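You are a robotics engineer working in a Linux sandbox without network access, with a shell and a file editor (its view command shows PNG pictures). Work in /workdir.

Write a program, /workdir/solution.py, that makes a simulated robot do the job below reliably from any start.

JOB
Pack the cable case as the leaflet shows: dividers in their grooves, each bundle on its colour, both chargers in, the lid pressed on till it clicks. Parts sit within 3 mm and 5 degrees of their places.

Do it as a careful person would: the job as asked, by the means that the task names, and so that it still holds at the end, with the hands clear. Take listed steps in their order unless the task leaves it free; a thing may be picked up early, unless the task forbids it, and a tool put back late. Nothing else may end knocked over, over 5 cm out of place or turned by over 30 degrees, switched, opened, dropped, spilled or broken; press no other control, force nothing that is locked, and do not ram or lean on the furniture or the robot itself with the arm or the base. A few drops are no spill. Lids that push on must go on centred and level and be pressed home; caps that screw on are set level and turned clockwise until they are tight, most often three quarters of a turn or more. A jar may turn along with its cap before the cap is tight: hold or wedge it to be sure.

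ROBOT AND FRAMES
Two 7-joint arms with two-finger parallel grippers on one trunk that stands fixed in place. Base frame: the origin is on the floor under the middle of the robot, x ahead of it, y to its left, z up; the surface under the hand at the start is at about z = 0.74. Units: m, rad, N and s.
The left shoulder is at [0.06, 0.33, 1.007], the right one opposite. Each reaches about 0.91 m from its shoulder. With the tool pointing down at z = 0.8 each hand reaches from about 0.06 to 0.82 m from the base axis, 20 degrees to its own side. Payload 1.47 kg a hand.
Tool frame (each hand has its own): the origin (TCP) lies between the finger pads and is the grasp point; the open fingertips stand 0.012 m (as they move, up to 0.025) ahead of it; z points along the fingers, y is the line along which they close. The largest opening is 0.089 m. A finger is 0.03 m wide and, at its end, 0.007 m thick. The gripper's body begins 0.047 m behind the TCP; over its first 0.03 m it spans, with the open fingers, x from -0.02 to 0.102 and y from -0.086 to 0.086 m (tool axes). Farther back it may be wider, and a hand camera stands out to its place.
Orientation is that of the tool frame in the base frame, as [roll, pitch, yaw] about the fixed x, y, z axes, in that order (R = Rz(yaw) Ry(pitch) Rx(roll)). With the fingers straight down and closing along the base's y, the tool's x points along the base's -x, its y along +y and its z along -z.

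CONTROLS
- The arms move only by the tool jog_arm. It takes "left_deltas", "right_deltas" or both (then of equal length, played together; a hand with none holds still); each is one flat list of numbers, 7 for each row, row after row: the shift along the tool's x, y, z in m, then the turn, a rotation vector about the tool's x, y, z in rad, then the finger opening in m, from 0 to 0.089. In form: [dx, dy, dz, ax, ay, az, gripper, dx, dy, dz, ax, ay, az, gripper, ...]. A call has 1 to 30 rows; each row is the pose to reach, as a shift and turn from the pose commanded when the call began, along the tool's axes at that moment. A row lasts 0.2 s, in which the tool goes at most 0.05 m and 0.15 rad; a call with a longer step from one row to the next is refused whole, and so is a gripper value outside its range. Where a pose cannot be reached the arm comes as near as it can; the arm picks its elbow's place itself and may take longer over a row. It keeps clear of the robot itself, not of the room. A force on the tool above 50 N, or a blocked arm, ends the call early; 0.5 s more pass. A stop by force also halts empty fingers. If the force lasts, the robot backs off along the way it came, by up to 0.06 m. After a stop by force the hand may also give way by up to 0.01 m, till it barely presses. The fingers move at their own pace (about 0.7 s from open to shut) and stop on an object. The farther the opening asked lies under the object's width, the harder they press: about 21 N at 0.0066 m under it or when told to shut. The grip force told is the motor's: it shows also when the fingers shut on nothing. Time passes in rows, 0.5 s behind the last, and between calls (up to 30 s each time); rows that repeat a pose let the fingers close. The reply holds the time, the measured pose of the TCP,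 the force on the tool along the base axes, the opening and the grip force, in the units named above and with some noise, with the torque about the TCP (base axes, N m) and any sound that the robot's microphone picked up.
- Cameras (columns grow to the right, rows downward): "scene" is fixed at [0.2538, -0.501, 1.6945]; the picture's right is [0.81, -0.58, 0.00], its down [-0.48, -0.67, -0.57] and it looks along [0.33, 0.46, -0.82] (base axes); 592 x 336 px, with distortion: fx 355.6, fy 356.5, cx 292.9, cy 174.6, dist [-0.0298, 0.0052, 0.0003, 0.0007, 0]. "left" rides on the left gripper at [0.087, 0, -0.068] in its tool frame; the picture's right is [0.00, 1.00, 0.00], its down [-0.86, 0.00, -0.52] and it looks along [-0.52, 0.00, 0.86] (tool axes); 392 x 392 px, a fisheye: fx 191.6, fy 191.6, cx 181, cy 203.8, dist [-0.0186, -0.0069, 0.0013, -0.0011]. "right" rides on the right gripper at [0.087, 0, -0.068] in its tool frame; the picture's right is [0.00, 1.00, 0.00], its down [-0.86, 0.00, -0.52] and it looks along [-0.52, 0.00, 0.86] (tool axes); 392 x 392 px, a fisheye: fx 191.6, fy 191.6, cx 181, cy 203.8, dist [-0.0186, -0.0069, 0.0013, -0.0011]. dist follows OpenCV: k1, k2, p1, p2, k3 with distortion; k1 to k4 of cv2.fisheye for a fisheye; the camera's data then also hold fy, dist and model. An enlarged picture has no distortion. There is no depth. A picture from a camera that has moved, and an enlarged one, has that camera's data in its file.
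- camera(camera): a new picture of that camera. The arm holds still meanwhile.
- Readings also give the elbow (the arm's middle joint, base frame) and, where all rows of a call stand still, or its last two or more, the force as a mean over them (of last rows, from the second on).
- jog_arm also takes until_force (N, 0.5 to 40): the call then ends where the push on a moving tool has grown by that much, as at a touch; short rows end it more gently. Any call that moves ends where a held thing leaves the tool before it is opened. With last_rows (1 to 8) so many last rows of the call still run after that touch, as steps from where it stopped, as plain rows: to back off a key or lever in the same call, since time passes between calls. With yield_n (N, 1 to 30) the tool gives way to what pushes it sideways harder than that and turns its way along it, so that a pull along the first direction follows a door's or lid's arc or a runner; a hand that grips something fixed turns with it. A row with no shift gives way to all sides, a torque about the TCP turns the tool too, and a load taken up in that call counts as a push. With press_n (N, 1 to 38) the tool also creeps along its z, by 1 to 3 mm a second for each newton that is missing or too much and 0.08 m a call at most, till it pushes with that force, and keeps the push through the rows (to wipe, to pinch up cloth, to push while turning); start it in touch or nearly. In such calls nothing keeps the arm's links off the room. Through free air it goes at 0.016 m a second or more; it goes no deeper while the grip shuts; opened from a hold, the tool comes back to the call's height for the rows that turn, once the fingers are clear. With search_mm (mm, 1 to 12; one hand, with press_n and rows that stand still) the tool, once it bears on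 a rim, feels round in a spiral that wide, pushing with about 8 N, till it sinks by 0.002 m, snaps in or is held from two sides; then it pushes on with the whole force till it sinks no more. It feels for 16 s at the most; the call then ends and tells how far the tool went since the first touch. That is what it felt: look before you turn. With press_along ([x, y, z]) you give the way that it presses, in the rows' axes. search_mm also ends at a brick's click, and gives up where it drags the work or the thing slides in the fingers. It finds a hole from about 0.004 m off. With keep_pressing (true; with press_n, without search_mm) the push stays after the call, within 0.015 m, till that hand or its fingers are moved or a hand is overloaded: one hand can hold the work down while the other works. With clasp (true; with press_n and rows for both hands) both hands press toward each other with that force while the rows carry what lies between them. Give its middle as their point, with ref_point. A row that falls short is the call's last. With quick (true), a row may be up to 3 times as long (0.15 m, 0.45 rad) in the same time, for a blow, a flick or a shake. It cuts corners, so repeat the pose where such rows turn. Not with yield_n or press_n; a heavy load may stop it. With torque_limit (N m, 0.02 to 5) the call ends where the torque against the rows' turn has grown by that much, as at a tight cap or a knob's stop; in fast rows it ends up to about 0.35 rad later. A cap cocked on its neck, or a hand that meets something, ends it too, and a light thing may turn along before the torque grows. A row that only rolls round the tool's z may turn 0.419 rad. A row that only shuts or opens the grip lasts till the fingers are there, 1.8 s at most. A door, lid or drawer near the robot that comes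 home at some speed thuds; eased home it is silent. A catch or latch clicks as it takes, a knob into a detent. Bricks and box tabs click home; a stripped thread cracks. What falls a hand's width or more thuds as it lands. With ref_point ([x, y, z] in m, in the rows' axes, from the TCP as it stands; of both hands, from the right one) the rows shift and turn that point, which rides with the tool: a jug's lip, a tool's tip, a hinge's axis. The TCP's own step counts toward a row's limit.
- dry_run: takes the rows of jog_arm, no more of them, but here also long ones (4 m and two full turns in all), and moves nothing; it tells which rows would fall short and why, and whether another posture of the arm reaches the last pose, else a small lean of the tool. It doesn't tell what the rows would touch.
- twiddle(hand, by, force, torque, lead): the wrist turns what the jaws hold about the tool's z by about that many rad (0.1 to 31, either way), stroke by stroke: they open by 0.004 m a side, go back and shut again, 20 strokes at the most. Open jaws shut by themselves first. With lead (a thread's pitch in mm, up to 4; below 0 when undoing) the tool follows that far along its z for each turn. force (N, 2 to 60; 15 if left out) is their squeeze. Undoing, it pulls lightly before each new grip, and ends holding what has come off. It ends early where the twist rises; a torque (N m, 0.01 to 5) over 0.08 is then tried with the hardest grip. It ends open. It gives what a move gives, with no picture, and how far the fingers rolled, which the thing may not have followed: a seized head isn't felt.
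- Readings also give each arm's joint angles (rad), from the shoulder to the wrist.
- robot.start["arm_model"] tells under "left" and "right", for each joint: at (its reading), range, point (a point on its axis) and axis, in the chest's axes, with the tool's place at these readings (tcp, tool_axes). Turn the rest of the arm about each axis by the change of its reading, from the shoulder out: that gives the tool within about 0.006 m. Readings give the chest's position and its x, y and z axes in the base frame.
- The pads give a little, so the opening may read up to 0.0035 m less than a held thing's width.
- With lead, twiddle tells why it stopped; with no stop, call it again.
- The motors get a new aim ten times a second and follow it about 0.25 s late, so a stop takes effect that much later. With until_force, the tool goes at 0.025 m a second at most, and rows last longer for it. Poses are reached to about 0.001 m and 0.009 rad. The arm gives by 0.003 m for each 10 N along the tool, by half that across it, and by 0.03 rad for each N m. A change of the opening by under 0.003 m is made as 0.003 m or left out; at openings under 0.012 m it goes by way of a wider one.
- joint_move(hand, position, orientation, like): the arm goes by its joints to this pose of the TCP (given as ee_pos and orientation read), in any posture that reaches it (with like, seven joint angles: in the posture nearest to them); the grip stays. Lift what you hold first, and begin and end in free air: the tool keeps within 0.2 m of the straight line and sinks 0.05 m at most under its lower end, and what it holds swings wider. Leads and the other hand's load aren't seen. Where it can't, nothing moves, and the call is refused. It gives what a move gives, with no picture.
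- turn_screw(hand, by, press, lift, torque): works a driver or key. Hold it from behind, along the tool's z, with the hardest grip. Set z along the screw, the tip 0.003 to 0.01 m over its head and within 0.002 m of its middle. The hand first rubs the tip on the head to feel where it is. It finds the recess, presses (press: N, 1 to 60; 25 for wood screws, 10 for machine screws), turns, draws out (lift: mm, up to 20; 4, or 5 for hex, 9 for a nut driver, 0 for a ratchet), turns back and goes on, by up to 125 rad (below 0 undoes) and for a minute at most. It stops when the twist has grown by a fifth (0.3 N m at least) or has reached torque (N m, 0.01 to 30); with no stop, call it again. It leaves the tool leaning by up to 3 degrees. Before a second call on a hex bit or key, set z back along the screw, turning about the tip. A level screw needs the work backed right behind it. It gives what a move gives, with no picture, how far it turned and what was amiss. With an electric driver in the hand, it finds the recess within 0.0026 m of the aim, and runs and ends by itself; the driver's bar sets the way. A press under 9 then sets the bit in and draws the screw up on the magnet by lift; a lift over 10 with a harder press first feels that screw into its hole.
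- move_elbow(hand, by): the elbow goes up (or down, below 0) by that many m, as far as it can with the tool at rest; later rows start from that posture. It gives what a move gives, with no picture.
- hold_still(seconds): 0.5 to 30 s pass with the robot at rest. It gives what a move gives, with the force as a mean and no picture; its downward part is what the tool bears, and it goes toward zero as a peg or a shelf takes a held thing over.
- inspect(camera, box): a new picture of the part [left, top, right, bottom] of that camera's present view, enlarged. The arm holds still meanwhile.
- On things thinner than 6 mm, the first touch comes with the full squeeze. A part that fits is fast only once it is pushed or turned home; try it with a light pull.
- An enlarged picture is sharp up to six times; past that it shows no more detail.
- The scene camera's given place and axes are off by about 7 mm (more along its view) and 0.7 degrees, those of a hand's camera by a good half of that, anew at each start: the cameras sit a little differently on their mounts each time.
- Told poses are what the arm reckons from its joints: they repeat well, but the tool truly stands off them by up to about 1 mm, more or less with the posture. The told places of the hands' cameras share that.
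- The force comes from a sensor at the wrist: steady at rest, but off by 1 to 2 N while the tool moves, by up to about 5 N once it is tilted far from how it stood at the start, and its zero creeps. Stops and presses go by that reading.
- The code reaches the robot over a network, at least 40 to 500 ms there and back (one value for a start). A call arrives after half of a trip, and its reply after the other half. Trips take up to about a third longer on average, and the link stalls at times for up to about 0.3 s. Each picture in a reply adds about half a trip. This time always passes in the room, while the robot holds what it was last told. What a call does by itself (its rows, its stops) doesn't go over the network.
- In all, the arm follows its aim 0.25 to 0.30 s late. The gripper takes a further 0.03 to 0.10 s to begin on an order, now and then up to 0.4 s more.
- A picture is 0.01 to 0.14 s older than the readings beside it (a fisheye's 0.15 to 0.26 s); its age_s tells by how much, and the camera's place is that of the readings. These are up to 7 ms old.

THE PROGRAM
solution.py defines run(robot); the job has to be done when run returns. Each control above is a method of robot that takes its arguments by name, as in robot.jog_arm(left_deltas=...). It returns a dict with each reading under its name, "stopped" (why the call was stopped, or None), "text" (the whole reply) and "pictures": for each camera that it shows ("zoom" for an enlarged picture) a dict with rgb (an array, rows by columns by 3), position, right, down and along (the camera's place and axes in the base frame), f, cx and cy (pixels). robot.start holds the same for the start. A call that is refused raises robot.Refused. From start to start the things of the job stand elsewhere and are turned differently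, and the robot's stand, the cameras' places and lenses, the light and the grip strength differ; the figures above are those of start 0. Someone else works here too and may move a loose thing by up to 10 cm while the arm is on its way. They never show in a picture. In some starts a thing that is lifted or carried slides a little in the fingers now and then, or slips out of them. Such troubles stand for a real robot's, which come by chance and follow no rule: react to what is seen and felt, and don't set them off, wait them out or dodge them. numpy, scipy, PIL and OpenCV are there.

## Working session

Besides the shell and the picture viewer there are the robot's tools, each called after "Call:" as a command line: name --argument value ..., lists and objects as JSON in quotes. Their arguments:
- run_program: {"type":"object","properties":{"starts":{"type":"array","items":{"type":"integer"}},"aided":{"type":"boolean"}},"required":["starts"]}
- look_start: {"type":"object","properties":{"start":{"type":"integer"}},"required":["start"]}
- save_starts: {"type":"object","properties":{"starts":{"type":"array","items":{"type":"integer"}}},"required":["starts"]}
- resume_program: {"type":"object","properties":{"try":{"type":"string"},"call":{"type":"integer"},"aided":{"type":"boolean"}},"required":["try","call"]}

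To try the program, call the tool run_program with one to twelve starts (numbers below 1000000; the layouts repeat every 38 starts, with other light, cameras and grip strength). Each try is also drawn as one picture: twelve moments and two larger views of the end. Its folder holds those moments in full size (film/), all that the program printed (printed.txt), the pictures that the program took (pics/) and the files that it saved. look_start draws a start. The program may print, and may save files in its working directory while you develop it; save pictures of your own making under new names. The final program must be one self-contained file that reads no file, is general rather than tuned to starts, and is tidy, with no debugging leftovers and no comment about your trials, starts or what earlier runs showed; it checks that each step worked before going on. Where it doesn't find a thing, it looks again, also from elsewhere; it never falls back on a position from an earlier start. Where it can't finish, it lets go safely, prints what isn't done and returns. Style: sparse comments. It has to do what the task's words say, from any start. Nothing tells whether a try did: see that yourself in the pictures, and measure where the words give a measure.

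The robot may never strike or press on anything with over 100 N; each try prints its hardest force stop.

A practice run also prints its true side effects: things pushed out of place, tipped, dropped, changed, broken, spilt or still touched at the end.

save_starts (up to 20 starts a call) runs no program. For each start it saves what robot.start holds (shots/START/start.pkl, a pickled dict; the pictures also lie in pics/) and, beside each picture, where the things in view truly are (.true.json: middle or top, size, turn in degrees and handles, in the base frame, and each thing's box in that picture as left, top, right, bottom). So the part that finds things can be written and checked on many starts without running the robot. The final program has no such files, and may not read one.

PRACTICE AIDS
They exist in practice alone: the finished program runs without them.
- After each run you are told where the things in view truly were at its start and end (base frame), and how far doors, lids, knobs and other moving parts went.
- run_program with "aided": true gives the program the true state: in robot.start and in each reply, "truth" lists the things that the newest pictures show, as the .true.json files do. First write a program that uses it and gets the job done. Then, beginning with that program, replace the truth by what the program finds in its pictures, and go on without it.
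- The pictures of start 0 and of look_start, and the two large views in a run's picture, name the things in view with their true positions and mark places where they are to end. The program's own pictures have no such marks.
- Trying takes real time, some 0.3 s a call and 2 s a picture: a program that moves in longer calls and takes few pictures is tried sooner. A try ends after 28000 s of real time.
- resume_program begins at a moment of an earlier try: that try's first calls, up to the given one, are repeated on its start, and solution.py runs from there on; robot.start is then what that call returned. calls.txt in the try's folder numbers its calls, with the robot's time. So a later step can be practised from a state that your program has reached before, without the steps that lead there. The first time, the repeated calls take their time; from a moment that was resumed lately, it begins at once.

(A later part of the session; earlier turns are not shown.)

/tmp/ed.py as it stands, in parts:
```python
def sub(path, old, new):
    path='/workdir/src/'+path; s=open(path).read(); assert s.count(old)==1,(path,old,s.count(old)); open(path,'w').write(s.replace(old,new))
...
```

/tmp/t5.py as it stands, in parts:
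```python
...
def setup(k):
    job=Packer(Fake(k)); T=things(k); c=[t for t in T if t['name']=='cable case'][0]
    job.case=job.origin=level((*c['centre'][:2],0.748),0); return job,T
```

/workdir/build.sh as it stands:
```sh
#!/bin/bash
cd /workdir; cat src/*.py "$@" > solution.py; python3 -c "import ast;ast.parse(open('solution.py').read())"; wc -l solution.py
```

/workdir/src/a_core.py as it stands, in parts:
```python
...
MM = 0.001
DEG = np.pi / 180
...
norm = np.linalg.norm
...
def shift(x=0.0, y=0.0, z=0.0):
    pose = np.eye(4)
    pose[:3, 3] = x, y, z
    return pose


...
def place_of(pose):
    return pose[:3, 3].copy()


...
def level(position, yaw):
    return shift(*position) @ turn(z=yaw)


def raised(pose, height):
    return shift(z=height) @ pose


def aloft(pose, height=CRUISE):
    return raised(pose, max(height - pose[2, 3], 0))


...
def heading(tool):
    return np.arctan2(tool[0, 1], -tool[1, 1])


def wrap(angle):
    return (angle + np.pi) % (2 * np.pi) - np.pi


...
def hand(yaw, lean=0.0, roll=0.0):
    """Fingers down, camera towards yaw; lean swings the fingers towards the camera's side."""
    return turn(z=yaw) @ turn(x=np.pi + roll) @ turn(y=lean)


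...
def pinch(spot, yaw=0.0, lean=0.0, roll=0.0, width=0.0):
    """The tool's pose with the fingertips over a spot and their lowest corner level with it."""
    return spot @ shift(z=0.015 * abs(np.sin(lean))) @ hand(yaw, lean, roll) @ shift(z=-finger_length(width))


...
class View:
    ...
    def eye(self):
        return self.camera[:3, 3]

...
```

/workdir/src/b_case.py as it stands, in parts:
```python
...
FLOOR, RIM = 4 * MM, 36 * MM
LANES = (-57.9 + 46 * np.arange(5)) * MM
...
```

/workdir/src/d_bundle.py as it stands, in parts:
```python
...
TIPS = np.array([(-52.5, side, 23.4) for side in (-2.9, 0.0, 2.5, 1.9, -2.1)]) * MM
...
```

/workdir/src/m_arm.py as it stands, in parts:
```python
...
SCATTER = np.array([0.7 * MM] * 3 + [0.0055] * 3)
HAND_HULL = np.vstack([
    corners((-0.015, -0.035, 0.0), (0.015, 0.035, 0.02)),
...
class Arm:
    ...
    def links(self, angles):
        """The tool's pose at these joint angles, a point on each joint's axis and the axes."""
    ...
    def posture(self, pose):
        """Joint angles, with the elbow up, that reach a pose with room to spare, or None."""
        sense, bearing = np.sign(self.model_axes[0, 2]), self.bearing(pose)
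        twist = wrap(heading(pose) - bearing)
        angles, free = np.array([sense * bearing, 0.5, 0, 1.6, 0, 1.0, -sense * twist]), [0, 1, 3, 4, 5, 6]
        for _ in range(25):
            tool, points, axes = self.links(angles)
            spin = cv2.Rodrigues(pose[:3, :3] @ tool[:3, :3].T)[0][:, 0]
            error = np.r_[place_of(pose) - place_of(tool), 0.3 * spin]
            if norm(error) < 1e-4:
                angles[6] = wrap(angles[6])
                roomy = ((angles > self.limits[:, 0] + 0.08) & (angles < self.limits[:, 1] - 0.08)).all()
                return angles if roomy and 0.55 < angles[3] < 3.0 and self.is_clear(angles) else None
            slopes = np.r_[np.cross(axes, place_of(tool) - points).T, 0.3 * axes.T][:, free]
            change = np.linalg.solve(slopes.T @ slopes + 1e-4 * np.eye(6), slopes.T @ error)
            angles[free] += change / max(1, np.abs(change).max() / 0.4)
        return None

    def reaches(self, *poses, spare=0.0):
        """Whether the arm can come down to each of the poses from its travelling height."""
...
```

```bash
cd /workdir; cat dev/run.py dev/x6.py dev/rec.py dev/resume.py dev/x4.py dev/tr.sh; cat /tmp/ed.py /tmp/t5.py /tmp/t47.py
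```

```text
class Watch(Recorder):
    """Logs the true state: slides in the hand, stops, results."""
    ref = seen = None
    def fault(s, stack): return None
    def __getattr__(s, name):
        inner = Recorder.__getattr__(s, name)
        def call(**kw):
            g = s.job.grasp if 'job' in s.__dict__ else None
            stack = [f.name for f in traceback.extract_stack()]
            if g and name == 'jog_arm' and 'glide' in stack and s.seen is not g:
                s.seen = g; fault = s.fault(stack)
                key = g.arm.side + '_deltas'; rows = np.reshape(kw[key], (-1, 7))
                if fault == 'drop':
                    k = s.rng.integers(0, len(rows) - 1); rows = rows[:k + 3].copy(); rows[k:, 6] = min(g.arm.opening + 0.02, 0.08)
                    inner(**{key: rows.ravel().tolist()}); inner(**{key: [0] * 6 + [rows[-1, 6]]})
                    r = {**inner(**{key: [0.0] * 7}), 'stopped': 'the held thing left the tool'}
                    print('  ## drop', s.n, 'at', (place_of(inv(s.job.case) @ g.carried) * 1000).round(0)); s.trace.write(f'{s.n} INJECTED DROP\n')
                    return r
                if fault == 'slide':
                    d = step(np.array([s.rng.uniform(-3, 3) * MM, 0, -s.rng.uniform(1, 5) * MM, 0, s.rng.uniform(-8, 8) * DEG, 0]))
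                    g.hold = g.hold @ inv(d); print('  ## slide', s.n, change_of(d)[[0, 2, 4]] / (MM, MM, DEG))
            r = inner(**kw)
            if name in ('jog_arm', 'joint_move'):
                h = kw.get('hand') or ('left' if 'left_deltas' in kw else 'right')
                T = shift(*r[h + '_ee_pos']); T[:3, :3] = Rotation.from_euler('xyz', r[h + '_orientation']).as_matrix()
                heard = [l for l in r['text'].split('\n') if 'heard' in l]
                s.trace.write(f"{s.n} t{r['clock']} {[f.name for f in traceback.extract_stack()[:-1] if f.name not in ('follow','call','persist','pack','run','<module>')][-3:]} {h} {(apply(inv(s.job.case), place_of(T)) * 1000).round(1) if s.job.case is not None else ''} F{r[h + '_force']} el{r[h + '_elbow'][1]:.2f},{r[h + '_joint angles'][2]:.1f} op{r[h + '_opening']} g{r[h + '_grip_force']} {(r['stopped'] or '').replace('the force on the tool changed by as much as was asked','TOUCH').split(';')[0]} {heard or ''}\n")
                if r['stopped'] and 'as much as was asked' not in r['stopped']: print('  #', s.n, r['stopped'][:90])
                extra = [l for l in r['text'].split('\n') if l.split(':')[0] not in r and 'heard' not in l and 'stopped' not in l]
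                if extra: s.trace.write(f'      X {extra}\n')
                if heard and 'snap' not in heard[0]: print('  #', s.n, heard)
                if g and r.get('truth'):
                    c = apply(T @ inv(g.hold), (0, 0, 0.013)); t = min([t for t in r['truth'] if 'yaw' in t] or [dict(centre=(0,0,0),name='',yaw=0,tilt=0)], key=lambda t: norm(c - t['centre']) + (t['name'] in ('cable case', 'green work board')))
                    p = apply(inv(T), t['centre']) * 1000
                    s.trace.write(f"      {t['name']} in tool {p.round(1)} yaw {t['yaw']} tilt {t['tilt']}\n")
                    if s.ref is None or s.ref[0] is not g: s.ref = [g, p, 0]
                    s.ref[2] += 1
                    if norm(p - s.ref[1]) > 4.6:
                        if s.ref[2] > 1 and 'turn_over' not in stack and 'release' not in stack and not r['stopped']: print('  # slid', s.n, t['name'], (p - s.ref[1]).round(0), 'tilt', t['tilt'], 'op', r[h + '_opening'])
                        s.ref[1] = p
            return r
        return call
def verdict(truth):
    """Errors of the parts from their places, in the true case's frame."""
    c = [t for t in truth if t['name'] == 'cable case']
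    if not c: c = [t for t in truth if t['name'] == 'case lid']
    if not c: return 'no case'
    c = c[0]; yaw = (c['yaw'] + 180) % 180 - 90; C = level((*c['centre'][:2], 0.748), np.radians(yaw)); out = []
    for t in truth:
        if 'yaw' not in t: continue
        p = apply(inv(C), t['centre']) * 1000; a = t['yaw'] - yaw
        if abs(p[0]) > 75 or abs(p[1]) > 160: continue
        if t['name'] == 'case divider': d = p - (0, GROOVES[np.abs(GROOVES * 1000 - p[1]).argmin()] * 1000, 19.5); a = (a + 90) % 180 - 90
        elif t['name'] == 'cable bundle': d = p - (0, LANES[np.abs(LANES * 1000 - p[1]).argmin()] * 1000, 17)
        elif t['name'] == 'travel charger': d = p - (31 * np.sign(p[0]), BAY * 1000, 15.3); a = (a - 90 * np.sign(p[0]) + 180) % 360 - 180
        elif t['name'] == 'case lid': d = p - (0, 0, 43); a = a % 180 - 90
        else: continue
        out.append(f"{t['name'].split()[1][:3]}({d[0]:.0f},{d[1]:.0f},{d[2]:.0f},{a:.0f},t{t['tilt']})" + ('!!' if norm(d) > 2.9 or abs(a) > 4 or t['tilt'] > 4 else '') if norm(d) > 2.2 or abs(a) > 3 or t['tilt'] > 3 else '')
    return f"{len(out)}: " + ' '.join(filter(None, out)).replace('-0,', '0,')
def note(*a): W.trace.write('   note ' + ' '.join(map(str, a)) + '\n')
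def run(robot):
    global W
    W = R = Watch(robot); R.trace = open('trace.txt', 'w'); job = Packer(R); R.attach(job); R.rng = np.random.default_rng()
    probe = job.probe
    rec = job.recover
    def recover(*a):
        print('  # at', R.n); e = sys.exc_info()[1]
        if e and not isinstance(e, Setback): traceback.print_exc(limit=-2, file=sys.stdout)
        return rec(*a)
    job.recover = recover
    def counted(arm, stroke, offsets, force=3.0):
        n = R.n; r = probe(arm, stroke, offsets, force); R.trace.write(f'   probe {(R.n - n) // 2}\n'); R.probes.append((R.n - n) // 2); return r
    job.probe = counted; R.probes = []
    try: MAIN(job, R)
    except Setback as e: print('GAVE UP', e)
    finally:
        R.dump(); R.trace.close(); print('probes', ''.join(map(str, R.probes)))
        if R.last.get('truth'): print(verdict(R.r.camera(camera='scene')['truth']))
def MAIN(job, R): job.pack()
def MAIN(job, R):
    plans = {'lower_bundle': ['drop', None, 'slide', 'drop', None, 'drop'], 'lower_charger': ['drop', None, 'drop'], 'fit_lid': ['drop']}
    def fault(stack):
        for k, p in plans.items():
            if k in stack and p and 'set_aside' not in stack and 'turn_over' not in stack: return p.pop(0)
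    R.fault = fault
    job.pack()


import pickle, sys, traceback
np.set_printoptions(precision=2, suppress=True, linewidth=200)
class Recorder:
    def __init__(s, robot):
        s.r, s.start, s.Refused, s.log, s.last, s.n, s.arms, s.tag = robot, robot.start, robot.Refused, [], robot.start, 0, {}, None
    def __getattr__(s, name):
        def call(**kw):
            s.n += 1
            r = getattr(s.r, name)(**kw); s.last = {**s.last, **r}
            if name in ('camera', 'inspect'):
                h = kw['camera']; p = dict(r['pictures']['zoom' if name == 'inspect' else h])
                p['rgb'] = cv2.imencode('.png', p['rgb'])[1]
                stack = [f.name for f in traceback.extract_stack()[:-1]]
                e = dict(n=s.n, side=h, pic=p, stack=stack[stack.index('run') + 1:] if 'run' in stack else stack, truth=r.get('truth'), clock=s.last['clock'], tag=s.tag)
                if h != 'scene':
                    T = s.arms[h].tool
                    e.update(tool=T, opening=s.arms[h].opening, mount=s.arms[h].mount, height=getattr(s.arms[h], 'height', None), case=s.job.case)
                s.log.append(e)
            return r
        return call
    def things(s, name): return [t for t in s.last['truth'] if t['name'] == name]
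    def dump(s): pickle.dump(s.log, open('log.pkl', 'wb'))
    def attach(s, job):
        s.job = job; s.arms = {a.side: a for a in job.arms}
def resumed(robot, run, call, k):
    """Job state for a resumed try."""
    import os
    base = pickle.load(open(f'/workdir/shots/{k}/start.pkl', 'rb')); L = [e for e in pickle.load(open(f'/workdir/runs/{run}/log.pkl', 'rb')) if e['n'] <= call + 1]
    global W
    W = R = Watch(robot); R.trace = open('trace.txt', 'w'); now = robot.start; R.start = base
    job = Packer(R); R.attach(job); R.n = call
    now = robot.hold_still(seconds=0.5)
    for a in job.arms:
        e = [e for e in L if e['side'] == a.side][-1]; a.mount, a.height = e['mount'], e['height']
        a.note(now); a.aim = a.tool; a.gap = 0.0 if a.squeeze > 5 else a.opening
    job.case = L[-1]['case']; job.origin = [e for e in L if 'calibrate' not in e['stack']][0]['case']
    return job, R
def run(robot):
    job, R = resumed(robot, *RESUME)
    try: MAIN(job, R)
    except Setback as e: print('GAVE UP', e)
    finally:
        R.dump(); R.trace.close(); print(verdict(R.r.camera(camera='scene')['truth']))
RESUME = ('031_start3', 382, 3)
def MAIN(job, R):
    global note
    job.outline = case_outline(range(4), patches=False)
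    def state(c):
        p = apply(job.case, (0, LANES[c], 0.017)); t = min(R.things('cable bundle'), key=lambda t: norm(p - t['centre']))
        return f"{(apply(inv(job.case), t['centre']) * 1000 - (0, LANES[c] * 1000, 17)).round(1)[:2]} y{t['yaw'] - yaw_of(job.case) / DEG:.0f} t{t['tilt']}"
    def note(*a): print(*a, 'true', state(a[1]))
    for c in (2, 0, 1, 3, 4):
        try:
            job.centre_bundle(c)
            if c == 4: a, _ = job.poke(pinches(shift(-0.022, LANES[c], FLOOR + 0.021), (0,), (20,)), 8, 0.014)
            else:
                a, _ = job.poke(pinches(shift(0.022, LANES[c], FLOOR + 0.023), (0,), (0,)), 3, 0.01)
                a.drag(shift(*np.array([(-3, 3), (4, 0), (2, -4), (-2, -4)][c]) * MM) @ twisted(a.aim, (0, 5, 0, -4)[c] * DEG), 4)
            a.rise(0.035); print('disturbed')
            job.centre_bundle(c)
        except Setback as e: print(e)
#!/bin/bash
# tr.sh run from to
awk -v a=$2 -v b=$3 '/^[0-9]/{n=$1} n>=a && n<=b' $(ls -d /workdir/runs/$1 2>/dev/null || ls -d /workdir/runs/$1* | head -1)/trace.txt | sed -e "s/[\']//g" -e 's/stopped in row/row/' -e 's/ (\(left\|right\) hand)//' -e 's/\[[a-zA-Z_]*, \([a-z_]*\), \([a-z_]*\)\]/\1.\2/' | awk '/^[0-9]/{printf "\n%s",$0;next}{sub(/^ +(case |cable |travel )?/," | ");sub(/in tool /,"");printf "%s",$0}END{print ""}' | tr -s ' ' | cut -c1-200
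def sub(path, old, new):
    path='/workdir/src/'+path; s=open(path).read(); assert s.count(old)==1,(path,old,s.count(old)); open(path,'w').write(s.replace(old,new))
def between(path, start, end, new):
    path='/workdir/src/'+path; s=open(path).read(); a=s.index(start); b=s.index(end,a); open(path,'w').write(s[:a]+new+s[b:])
exec(open('/workdir/dev/load.py').read())
class Fake:
    Refused=KeyError
    def __init__(s,k): s.start=pickle.load(open(f'/workdir/shots/{k}/start.pkl','rb'))
def setup(k):
    job=Packer(Fake(k)); T=things(k); c=[t for t in T if t['name']=='cable case'][0]
    job.case=job.origin=level((*c['centre'][:2],0.748),0); return job,T
exec(open('/workdir/dev/load.py').read())
run,lo,hi=sys.argv[1],int(sys.argv[2]),int(sys.argv[3]); keys=sys.argv[4].split(',')
ims=[]
for e in log(run):
    if lo<=e['n']<=hi and any(k in e['stack'] for k in keys):
        im=lit(e['pic']['rgb']); im=cv2.resize(im,(300,int(300*im.shape[0]/im.shape[1])),interpolation=cv2.INTER_AREA)[:320]; ims.append(label(im,f"{e['n']} {[k for k in keys if k in e['stack']][-1]}"))
        if len(sys.argv)>5: print(e['n'],[((apply(inv(e['case']),t['centre'])*1000).round().astype(int).tolist(),int(t['yaw']),t['tilt']) for t in e['truth'] if sys.argv[5] in t['name']])
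sheet(ims[:15],5)
```

```bash
cd /workdir; cat runs/042_start35/printed.txt | head -70; dev/tr.sh 042_start35 225 250
```

```text
  ## drop 199 at [165. 283.  49.]
lay_bundle: the left arm the held thing left the tool
  # at 200
lay_bundle: the case is out of reach
  # at 245
  ## slide 293 [-2.98 -3.98 -0.3 ]
lay_bundle: the case is out of reach
  # at 296
  ## drop 347 at [158. 277.  49.]
lay_bundle: the left arm the held thing left the tool
  # at 348
lay_bundle: the case is out of reach
  # at 382
  ## drop 422 at [ 24. 234.  49.]
lay_bundle: the left arm the held thing left the tool
  # at 423
lay_bundle: the case is out of reach
  # at 457
lay_bundle: the case is out of reach
  # at 497
lay_bundle: the case is out of reach
  # at 537
lay_bundle: the case is out of reach
  # at 577
  ## drop 966 at [-154.   -2.   60.]
seat_charger: the left arm the held thing left the tool
  # at 967
seat_charger: no charger was found
  # at 1109
seat_charger: no charger was found
  # at 1231
seat_charger: no charger was found
  # at 1343
seat_charger: it is no longer where it was
  # at 1368
seat_charger: no charger was found
  # at 1490
seat_charger: no charger was found
  # at 1602
seat_charger: no charger was found
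  # at 1718
seat_charger: no charger was found
  # at 1834
seat_charger: no charger was found
  # at 1958
seat_charger: no charger was found
  # at 2074
seat_charger: no charger was found
  # at 2196
seat_charger: no charger was found
  # at 2320
seat_charger: no charger was found
  # at 2444
seat_charger: no charger was found
  # at 2568
seat_charger: no charger was found
  # at 2692
Not done: the chargers, the lid (no charger was found).
probes 1111111111
10: 

225 t366.8 move.play left [ 8.9 292.8 185.2] F[0.0, -0.1, 0.4] el0.35,-0.1 op0.0 g21.7 
227 t368.5 travel.swing left [ 79.1 309.9 117.4] F[0.0, -0.1, 0.7] el0.38,0.0 op0.0 g21.4 
228 t369.6 move.play left [ 78.8 309.7 106. ] F[0.1, -0.1, 0.3] el0.38,0.0 op0.0 g20.9 
230 t371.0 move.play left [ 78.6 310.3 116.7] F[-0.1, -0.2, 0.4] el0.38,-0.0 op0.0 g21.6 
231 t372.9 travel.swing left [ 97.3 222.5 116.4] F[0.0, -0.2, 0.3] el0.35,0.0 op0.0 g21.2 
232 t374.9 move.play left [ 97.6 221.8 106.2] F[-0.1, -0.2, 0.4] el0.35,0.0 op0.0 g22.0 
234 t376.5 move.play left [ 98.1 222.1 117.1] F[-0.1, -0.1, 0.3] el0.35,0.0 op0.0207 g0.1 
235 t378.5 travel.swing left [101.7 278.6 116.7] F[-0.1, 0.2, 1.1] el0.37,0.0 op0.0207 g0.0 
236 t379.9 move.play left [101.2 278.5 86.8] F[-0.2, 0.2, 1.2] el0.37,0.1 op0.0207 g0.1 
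238 t381.4 move.play left [101.2 278.4 86.9] F[-0.2, 0.3, 1.2] el0.37,0.1 op0.0207 g0.0 
239 t385.4 take.feel left [101.6 278.7 47.1] F[-0.2, 0.3, 1.2] el0.39,0.2 op0.0207 g0.0 
240 t386.5 take.grip left [101.6 278.5 47. ] F[-0.1, 0.2, 1.2] el0.39,0.2 op0.0112 g27.6 
241 t388.6 move.play left [101.5 278.3 92.1] F[-0.2, 0.3, 0.9] el0.37,0.1 op0.0112 g27.8 | bundle [28.3 -1.7 55.4] yaw -3.0 tilt 0
242 t389.8 move.play left [101.4 278.2 95.8] F[-0.1, 0.4, 0.9] el0.37,0.1 op0.0112 g27.8 | bundle [28.6 -1.8 55.2] yaw -3.0 tilt 0
243 t392.5 glide.play left [-52.4 215.7 96.8] F[-0.1, 0.2, 1.1] el0.33,0.3 op0.0112 g27.6 | bundle [28. -2. 55.5] yaw 0.0 tilt 1
244 t393.7 move.play left [-52.4 215.9 96.6] F[-0.3, 0.4, 1.0] el0.33,0.3 op0.0112 g28.5 | bundle [28.1 -1.8 55.3] yaw 0.0 tilt 1 | note bundle [-0.05 0.69 11.7 ]
246 t396.8 glide.play left [100.9 278.1 95.8] F[-0.1, 0.3, 1.0] el0.37,0.1 op0.0112 g28.1 | bundle [27.7 -1.4 55.8] yaw -3.0 tilt 0
247 t398.1 move.play left [100.4 278.3 71.7] F[-0.2, 0.4, 0.9] el0.38,0.1 op0.0112 g27.7 | bundle [28.2 -1.3 56. ] yaw -3.0 tilt 0
248 t403.0 put_down.feel left [101.8 278.2 47. ] F[-0.2, 0.1, 1.9] el0.39,0.2 op0.0112 g27.6 row 20: TOUCH | bundle [28.2 -1.3 55.2] yaw -3.0 tilt 0
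249 t404.3 release.grip left [101.8 278.3 46.9] F[-0.2, 0.4, 1.3] el0.39,0.2 op0.0213 g0.0 | bundle [28.3 -1.2 55.1] yaw -3.0 tilt 0
250 t406.2 move.play left [100.6 278.3 96.9] F[-0.3, 0.2, 1.0] el0.37,0.1 op0.0213 g0.1 
```

```bash
cd /workdir; cat dev/load.py | head -40; cat > /tmp/t60.py <<'E'
exec(open('/tmp/t5.py').read())
job,T=setup(35); print(job.case[:3,3])
arm=job.arms[0]
for colour in range(5):
    tip=TIPS[colour]; seat=shift(0,LANES[colour],FLOOR)
    for lean in np.array([30,25,35,20,40])*DEG:
        corner = tip[0] - 0.7 * MM + 0.02 * (lean - 30 * DEG)
        hold = pinch(shift(corner + 0.015 * np.cos(lean), 0.85 * tip[1], tip[2] - 5.9 * MM), 0, lean)
        g=job.case@seat@hold
        print(colour, round(lean/DEG), [ (arm.reaches(raised(g,h)), arm.reaches(raised(g,h),spare=0.03)) for h in (0,0.046)], [None if (p:=arm.posture(raised(g,h))) is None else p.round(2)[[1,3,4,5]].tolist() for h in (0,0.046,0.08)])
E
python3 /tmp/t60.py
```

```text
import pickle,json,time,glob,sys,os
for _f in sorted(glob.glob('/workdir/src/*.py')): exec(compile(open(_f).read(),_f,'exec'))
from PIL import Image
np.set_printoptions(precision=2,suppress=True,linewidth=200)
def things(s):
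    T=json.load(open(f'/workdir/shots/{s}/pics/000_scene.true.json'))['things']
    for h in('left','right'):
        for t in json.load(open(f'/workdir/shots/{s}/pics/000_{h}.true.json'))['things']:
            if not any(u['centre']==t['centre'] for u in T): T.append(t)
    return T
def show(im,name='/tmp/a.png'): Image.fromarray(np.clip(im,0,255).astype(np.uint8)).save(name)
def sheet(ims,cols,name='/tmp/a.png'):
    h=max(i.shape[0] for i in ims); w=max(i.shape[1] for i in ims); out=np.zeros((h*((len(ims)+cols-1)//cols),w*cols,3),np.uint8)
    for k,i in enumerate(ims): out[k//cols*h:k//cols*h+i.shape[0],k%cols*w:k%cols*w+i.shape[1]]=np.clip(i,0,255)
    show(out,name)
def log(run):
    L=pickle.load(open(sorted(glob.glob(f'/workdir/runs/{run}*/log.pkl'),key=len)[0],'rb'))
    for e in L:
        e['pic']['rgb']=cv2.imdecode(e['pic']['rgb'],1); e['kind']=e['tag'][0] if isinstance(e['tag'],tuple) else e['tag']
    return L
NOMINAL=frame((0.08655,0,-0.068),[(0,1,0),(-0.8557,0,-0.5174),(-0.5174,0,0.8557)])
def view_of(e,mount=None):
    m=e['mount'] if mount is None else mount
    return View(e['pic'],e['tool'],e['opening'],m if norm(m[:3,3])>0.05 else NOMINAL@m)
def lit(im,g=0.7): return (255*(np.clip(im,0,255)/255)**g).astype(np.uint8)
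def label(im,t): im=im.copy(); cv2.putText(im,str(t),(2,12),0,0.42,(255,255,0)); return im
def dots(im,uv,c=(255,0,255),k=1):
    for u in uv: cv2.circle(im,tuple(int(round((a+.5)*k-.5)) for a in u),0,c,-1)
    return im
RUNS=['020_start%d'%s for s in (4,8,12,23,27,29,35,66,70)]
def true_pose(t,d=0): return level((*t['centre'][:2],t['centre'][2]-t['size'][2]/2),np.radians(t['yaw']+d))
[0.55 0.19 0.75]
0 30 [(True, True), (True, True)] [[0.21, 2.42, -1.48, 0.18], [0.07, 2.49, -1.11, 0.22], [-0.03, 2.51, -0.87, 0.27]]
0 25 [(True, True), (True, True)] [[0.21, 2.44, -1.09, 0.18], [0.07, 2.49, -0.75, 0.25], [-0.03, 2.49, -0.59, 0.33]]
0 35 [(True, True), (True, True)] [[0.21, 2.41, -1.79, 0.23], [0.07, 2.48, -1.47, 0.22], [-0.04, 2.52, -1.2, 0.25]]
0 20 [(True, True), (True, True)] [[0.21, 2.44, -0.68, 0.21], [0.08, 2.45, -0.47, 0.33], [-0.01, 2.44, -0.38, 0.42]]
0 40 [(True, True), (True, True)] [[0.21, 2.42, -2.01, 0.31], [0.07, 2.47, -1.76, 0.27], [-0.04, 2.51, -1.52, 0.26]]
1 30 [(True, True), (True, True)] [[0.18, 2.46, -1.65, 0.12], [0.02, 2.56, -1.16, 0.14], [-0.09, 2.6, -0.84, 0.2]]
1 25 [(True, True), (True, True)] [[0.17, 2.5, -1.17, 0.11], [0.01, 2.57, -0.73, 0.19], [-0.09, 2.57, -0.52, 0.28]]
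1 35 [(True, True), (True, True)] [[0.18, 2.44, -2.0, 0.17], [0.03, 2.53, -1.61, 0.14], [-0.09, 2.59, -1.25, 0.16]]
1 20 [(True, True), (True, True)] [[0.16, 2.52, -0.67, 0.16], [0.02, 2.53, -0.42, 0.28], [-0.07, 2.52, -0.32, 0.38]]
1 40 [(True, True), (True, True)] [[0.17, 2.46, -2.23, 0.26], [0.02, 2.51, -1.95, 0.2], [-0.08, 2.56, -1.66, 0.17]]
2 30 [(True, True), (True, True)] [[0.16, 2.47, -1.85, 0.05], [-0.01, 2.61, -1.19, 0.06], [-0.14, 2.67, -0.74, 0.12]]
2 25 [(True, True), (True, True)] [[0.15, 2.55, -1.23, 0.04], [-0.03, 2.64, -0.63, 0.13], [-0.14, 2.64, -0.41, 0.23]]
2 35 [(True, True), (True, True)] [[0.16, 2.45, -2.26, 0.11], [0.0, 2.54, -1.79, 0.06], [-0.12, 2.64, -1.29, 0.06]]
2 20 [(True, True), (True, True)] [[0.13, 2.58, -0.61, 0.1], [-0.02, 2.6, -0.33, 0.24], [-0.12, 2.58, -0.24, 0.35]]
2 40 [(True, True), (True, True)] [[0.14, 2.48, -2.48, 0.22], [0.0, 2.52, -2.2, 0.12], [-0.11, 2.58, -1.85, 0.07]]
3 30 [(True, True), (True, True)] [[0.16, 2.73, 0.55, -0.29], [-0.03, 2.66, -1.14, -0.02], [-0.17, 2.73, -0.52, 0.07]]
3 25 [(True, True), (True, True)] [[0.14, 2.57, -1.26, -0.02], [-0.06, 2.69, -0.44, 0.08], [-0.17, 2.68, -0.26, 0.2]]
3 35 [(True, True), (True, True)] [[0.2, 2.79, 0.36, -0.47], [0.01, 2.51, -2.05, -0.02], [-0.14, 2.68, -1.26, -0.03]]
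3 20 [(True, True), (True, True)] [[0.11, 2.63, -0.45, 0.06], [-0.05, 2.64, -0.2, 0.21], [-0.15, 2.62, -0.14, 0.33]]
3 40 [(True, True), (True, True)] [[0.26, 2.83, 0.29, -0.65], [0.05, 2.84, 0.47, -0.46], [-0.1, 2.54, -2.15, -0.01]]
4 30 [(True, True), (True, True)] [[0.13, 2.78, 0.14, -0.3], [-0.04, 2.73, -0.82, -0.09], [-0.19, 2.77, -0.16, 0.03]]
4 25 [(False, True), (True, True)] [None, [-0.07, 2.72, -0.14, 0.05], [-0.18, 2.7, -0.07, 0.18]]
4 35 [(True, False), (True, False)] [[0.18, 2.82, 0.1, -0.47], [-0.03, 2.84, 0.24, -0.28], [-0.15, 2.76, -0.92, -0.11]]
4 20 [(True, True), (True, True)] [[0.1, 2.67, -0.15, 0.03], [-0.06, 2.66, -0.06, 0.2], [-0.16, 2.63, -0.04, 0.32]]
4 40 [(True, True), (True, True)] [[0.25, 2.85, 0.08, -0.66], [0.02, 2.88, 0.13, -0.46], [-0.14, 2.88, 0.29, -0.31]]
```

```bash
cd /workdir; cp -r src /tmp/src_042; cat > /tmp/e1.py <<'E'
exec(open('/tmp/ed.py').read())
sub('m_arm.py',"""        angles, free = np.array([sense * bearing, 0.5, 0, 1.6, 0, 1.0, -sense * twist]), [0, 1, 3, 4, 5, 6]
""","""        angles = np.array([sense * bearing, 0.5, 0, 1.6, 0, 1.0, -sense * twist])
""")
sub('m_arm.py',"""            slopes = np.r_[np.cross(axes, place_of(tool) - points).T, 0.3 * axes.T][:, free]
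            change = np.linalg.solve(slopes.T @ slopes + 1e-4 * np.eye(6), slopes.T @ error)
            angles[free] += change / max(1, np.abs(change).max() / 0.4)
""","""            slopes = np.r_[np.cross(axes, place_of(tool) - points).T, 0.3 * axes.T] * JOINT_EASE
            change = JOINT_EASE * np.linalg.solve(slopes.T @ slopes + 1e-4 * np.eye(7), slopes.T @ error)
            angles += change / max(1, np.abs(change).max() / 0.4)
""")
sub('m_arm.py',"""HAND_HULL = np""","""JOINT_EASE = np.array([1, 1, 0.1, 1, 1, 1, 1])
HAND_HULL = np""")
E
python3 /tmp/e1.py; cat > /tmp/t61.py <<'E'
exec(open('/tmp/t5.py').read())
rng=np.random.default_rng(0)
job,T=setup(35)
tip=TIPS[4]
def stats():
    rng=np.random.default_rng(0); bad=0; worst=0
    for _ in range(600):
        lean=rng.choice([20,25,30,35])*DEG
        g=level((rng.uniform(0.46,0.56),rng.uniform(0.1,0.36),rng.uniform(0.79,0.85)),rng.uniform(-.1,.1))@hand(0,lean)
        bad+=not job.arms[0].reaches(g)
        p=job.arms[0].posture(g)
        if p is not None: worst=max(worst,abs(p[2]))
    out=[]
    for _ in range(1500):
        g=level((rng.uniform(0.35,0.85),rng.uniform(-0.2,0.55),rng.uniform(0.77,0.85)),rng.uniform(-3.14,3.14))@hand(0,rng.uniform(0,0.6),rng.uniform(-.2,.2))
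        out.append(job.arms[0].reaches(g)); p=job.arms[0].posture(g)
        if p is not None: worst=max(worst,abs(p[2]))
    return bad,worst,np.array(out)
for w in (0,0.03,0.06,0.1,0.2):
    JOINT_EASE[2]=w; t=time.time(); b,wo,o=stats()
    if w==0: o0=o
    print(w,b,round(wo,3),o.sum(),(o&~o0).sum(),(o0&~o).sum(),time.time()-t)
E
python3 /tmp/t61.py
```

```text
0 24 0 950 0 0 9.62288498878479
0.03 24 0.029 950 0 0 9.547910928726196
0.06 22 0.069 950 1 1 9.60662055015564
0.1 21 0.282 951 1 0 9.181522846221924
0.2 13 0.596 951 1 0 9.335427284240723
```

```bash
cd /workdir; cat > /tmp/t62.py <<'E'
exec(open('/tmp/t5.py').read())
job,T=setup(35); self=job.arms[0]
print(self.limits.T, self.model_points.round(3), self.model_axes.round(2), self.wrist)
rng=np.random.default_rng(0); n=0
for _ in range(600):
    lean=rng.choice([20,25,30,35])*DEG
    pose=level((rng.uniform(0.46,0.56),rng.uniform(0.1,0.36),rng.uniform(0.79,0.85)),rng.uniform(-.1,.1))@hand(0,lean)
    if not self.reaches(pose):
        n+=1
        if n>8: break
        print(pose[:3,3], lean/DEG, self.posture(pose), self.posture(aloft(pose)))
        if self.posture(pose) is not None: continue
        sense, bearing = np.sign(self.model_axes[0, 2]), self.bearing(pose)
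        twist = wrap(heading(pose) - bearing)
        angles = np.array([sense * bearing, 0.5, 0, 1.6, 0, 1.0, -sense * twist])
        for i in range(40):
            tool, points, axes = self.links(angles)
            spin = cv2.Rodrigues(pose[:3, :3] @ tool[:3, :3].T)[0][:, 0]
            error = np.r_[place_of(pose) - place_of(tool), 0.3 * spin]
            if i%6==0: print('   ',i,round(norm(error),5),angles)
            slopes = np.r_[np.cross(axes, place_of(tool) - points).T, 0.3 * axes.T] * JOINT_EASE
            change = JOINT_EASE * np.linalg.solve(slopes.T @ slopes + 1e-4 * np.eye(7), slopes.T @ error)
            angles += change / max(1, np.abs(change).max() / 0.4)
E
python3 /tmp/t62.py
```

```text
[[-3.05 -2.02 -3.05 -0.05 -3.05 -1.66 -3.05]
 [ 3.05  2.06  3.05  3.16  3.05  3.11  3.05]] [[ 0.06  0.33  1.01]
 [ 0.06  0.33  1.01]
 [-0.02  0.49  1.24]
 [ 0.02  0.47  1.26]
 [ 0.32  0.3   1.35]
 [ 0.32  0.3   1.35]
 [ 0.38  0.26  1.25]] [[ 0.    0.   -1.  ]
 [ 0.9   0.45  0.  ]
 [ 0.27 -0.55 -0.79]
 [ 0.54  0.77 -0.35]
 [-0.83  0.56 -0.03]
 [ 0.56  0.83  0.  ]
 [-0.    0.    1.  ]] [ 0.06  0.04 -0.25]
[0.47 0.29 0.82] 35.0 [ 0.19  0.04  0.01  2.88  0.24 -0.4  -0.09] None
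[0.53 0.34 0.8 ] 25.0 None [-0.03 -0.02 -0.    2.58 -0.05  0.14  0.06]
    0 0.20295 [-0.03  0.5   0.    1.6   0.    1.    0.02]
    6 0.0016 [-0.02  0.2  -0.02  2.6  -0.09 -0.09  0.1 ]
    12 0.00065 [ 0.    0.2  -0.04  2.6  -0.1  -0.09  0.1 ]
    18 0.00027 [ 0.01  0.2  -0.05  2.6  -0.1  -0.09  0.1 ]
    24 0.00011 [ 0.02  0.2  -0.06  2.6  -0.09 -0.09  0.1 ]
    30 4e-05 [ 0.02  0.2  -0.06  2.6  -0.09 -0.09  0.1 ]
    36 2e-05 [ 0.02  0.2  -0.06  2.6  -0.09 -0.09  0.1 ]
[0.47 0.32 0.81] 25.0 None [ 0.03 -0.23 -0.    2.8   0.01  0.13 -0.01]
    0 0.24541 [ 0.03  0.5   0.    1.6   0.    1.   -0.  ]
    6 0.0003 [ 0.04 -0.02 -0.    2.82  0.03 -0.09 -0.02]
    12 0.00024 [ 0.05 -0.02 -0.    2.82  0.05 -0.09 -0.04]
    18 0.0002 [ 0.05 -0.02 -0.    2.82  0.07 -0.09 -0.06]
    24 0.00016 [ 0.05 -0.02 -0.    2.82  0.08 -0.09 -0.07]
    30 0.00012 [ 0.06 -0.02 -0.    2.82  0.1  -0.09 -0.08]
    36 0.0001 [ 0.06 -0.02 -0.    2.82  0.11 -0.09 -0.08]
[0.56 0.32 0.82] 29.999999999999996 None [-0.04  0.06 -0.    2.52 -0.56  0.04  0.6 ]
    0 0.1959 [0.02 0.5  0.   1.6  0.   1.   0.12]
    6 0.01038 [ 0.24  0.22 -0.14  2.56  0.36 -0.15 -0.16]
    12 0.0018 [ 0.38  0.25 -0.18  2.49  0.83 -0.14 -0.55]
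    18 0.0012 [ 0.41  0.25 -0.21  2.48  0.86 -0.14 -0.56]
    24 0.00081 [ 0.42  0.25 -0.22  2.48  0.85 -0.13 -0.56]
    30 0.00054 [ 0.43  0.25 -0.23  2.49  0.84 -0.13 -0.55]
    36 0.00035 [ 0.44  0.25 -0.24  2.49  0.83 -0.13 -0.54]
[0.48 0.33 0.84] 29.999999999999996 None [-0.02 -0.19  0.    2.84 -0.08 -0.03  0.08]
    0 0.24536 [0.   0.5  0.   1.6  0.   1.   0.01]
    6 0.00171 [-0.01 -0.08  0.01  2.84 -0.02 -0.15  0.03]
    12 0.0009 [ 0.02 -0.08  0.02  2.84  0.15 -0.15 -0.1 ]
    18 0.00049 [ 0.04 -0.08  0.02  2.84  0.24 -0.15 -0.17]
    24 0.00029 [ 0.05 -0.07  0.03  2.84  0.28 -0.15 -0.2 ]
    30 0.00018 [ 0.06 -0.07  0.03  2.84  0.31 -0.15 -0.22]
    36 0.00011 [ 0.06 -0.07  0.03  2.83  0.32 -0.15 -0.24]
[0.54 0.26 0.8 ] 35.0 [ 0.25  0.27 -0.02  2.64  0.22 -0.38 -0.08] None
[0.49 0.29 0.84] 35.0 [ 0.18 -0.    0.01  2.82  0.31 -0.3  -0.17] None
[0.48 0.28 0.84] 29.999999999999996 None [ 0.07 -0.17  0.    2.81 -0.24 -0.02  0.23]
    0 0.24098 [0.12 0.5  0.   1.6  0.   1.   0.04]
    6 0.00547 [ 0.08 -0.06  0.02  2.82 -0.09 -0.14  0.09]
    12 0.00203 [ 0.21 -0.04  0.04  2.8   0.49 -0.16 -0.34]
    18 0.00117 [ 0.25 -0.03  0.04  2.78  0.69 -0.16 -0.5 ]
    24 0.00093 [ 0.27 -0.03  0.04  2.77  0.78 -0.16 -0.58]
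    30 0.00083 [ 0.28 -0.03  0.04  2.76  0.83 -0.16 -0.62]
    36 0.00078 [ 0.28 -0.02  0.05  2.75  0.87 -0.16 -0.65]
```

```bash
cd /workdir; cat > /tmp/e1.py <<'E'
exec(open('/tmp/ed.py').read())
sub('m_arm.py',"        for _ in range(25):\n","        for leeway in np.geomspace(1e-4, 5e-3, 25):\n")
sub('m_arm.py',"norm(error) < 1e-4:","norm(error) < leeway:")
E
python3 /tmp/e1.py; python3 /tmp/t61.py
```

```text
0 1 0 951 0 0 9.710958480834961
0.03 0 0.031 951 0 0 9.575576782226562
0.06 0 0.109 951 0 0 9.608322620391846
0.1 0 0.282 951 0 0 9.704224586486816
0.2 0 0.591 951 0 0 12.035774946212769
```

```bash
cd /workdir; sed -i 's/JOINT_EASE = np.array(\[1, 1, 0.1,/JOINT_EASE = np.array([1, 1, 0.06,/' src/m_arm.py; ./build.sh dev/rec.py dev/run.py
```

```text
1952 solution.py
```

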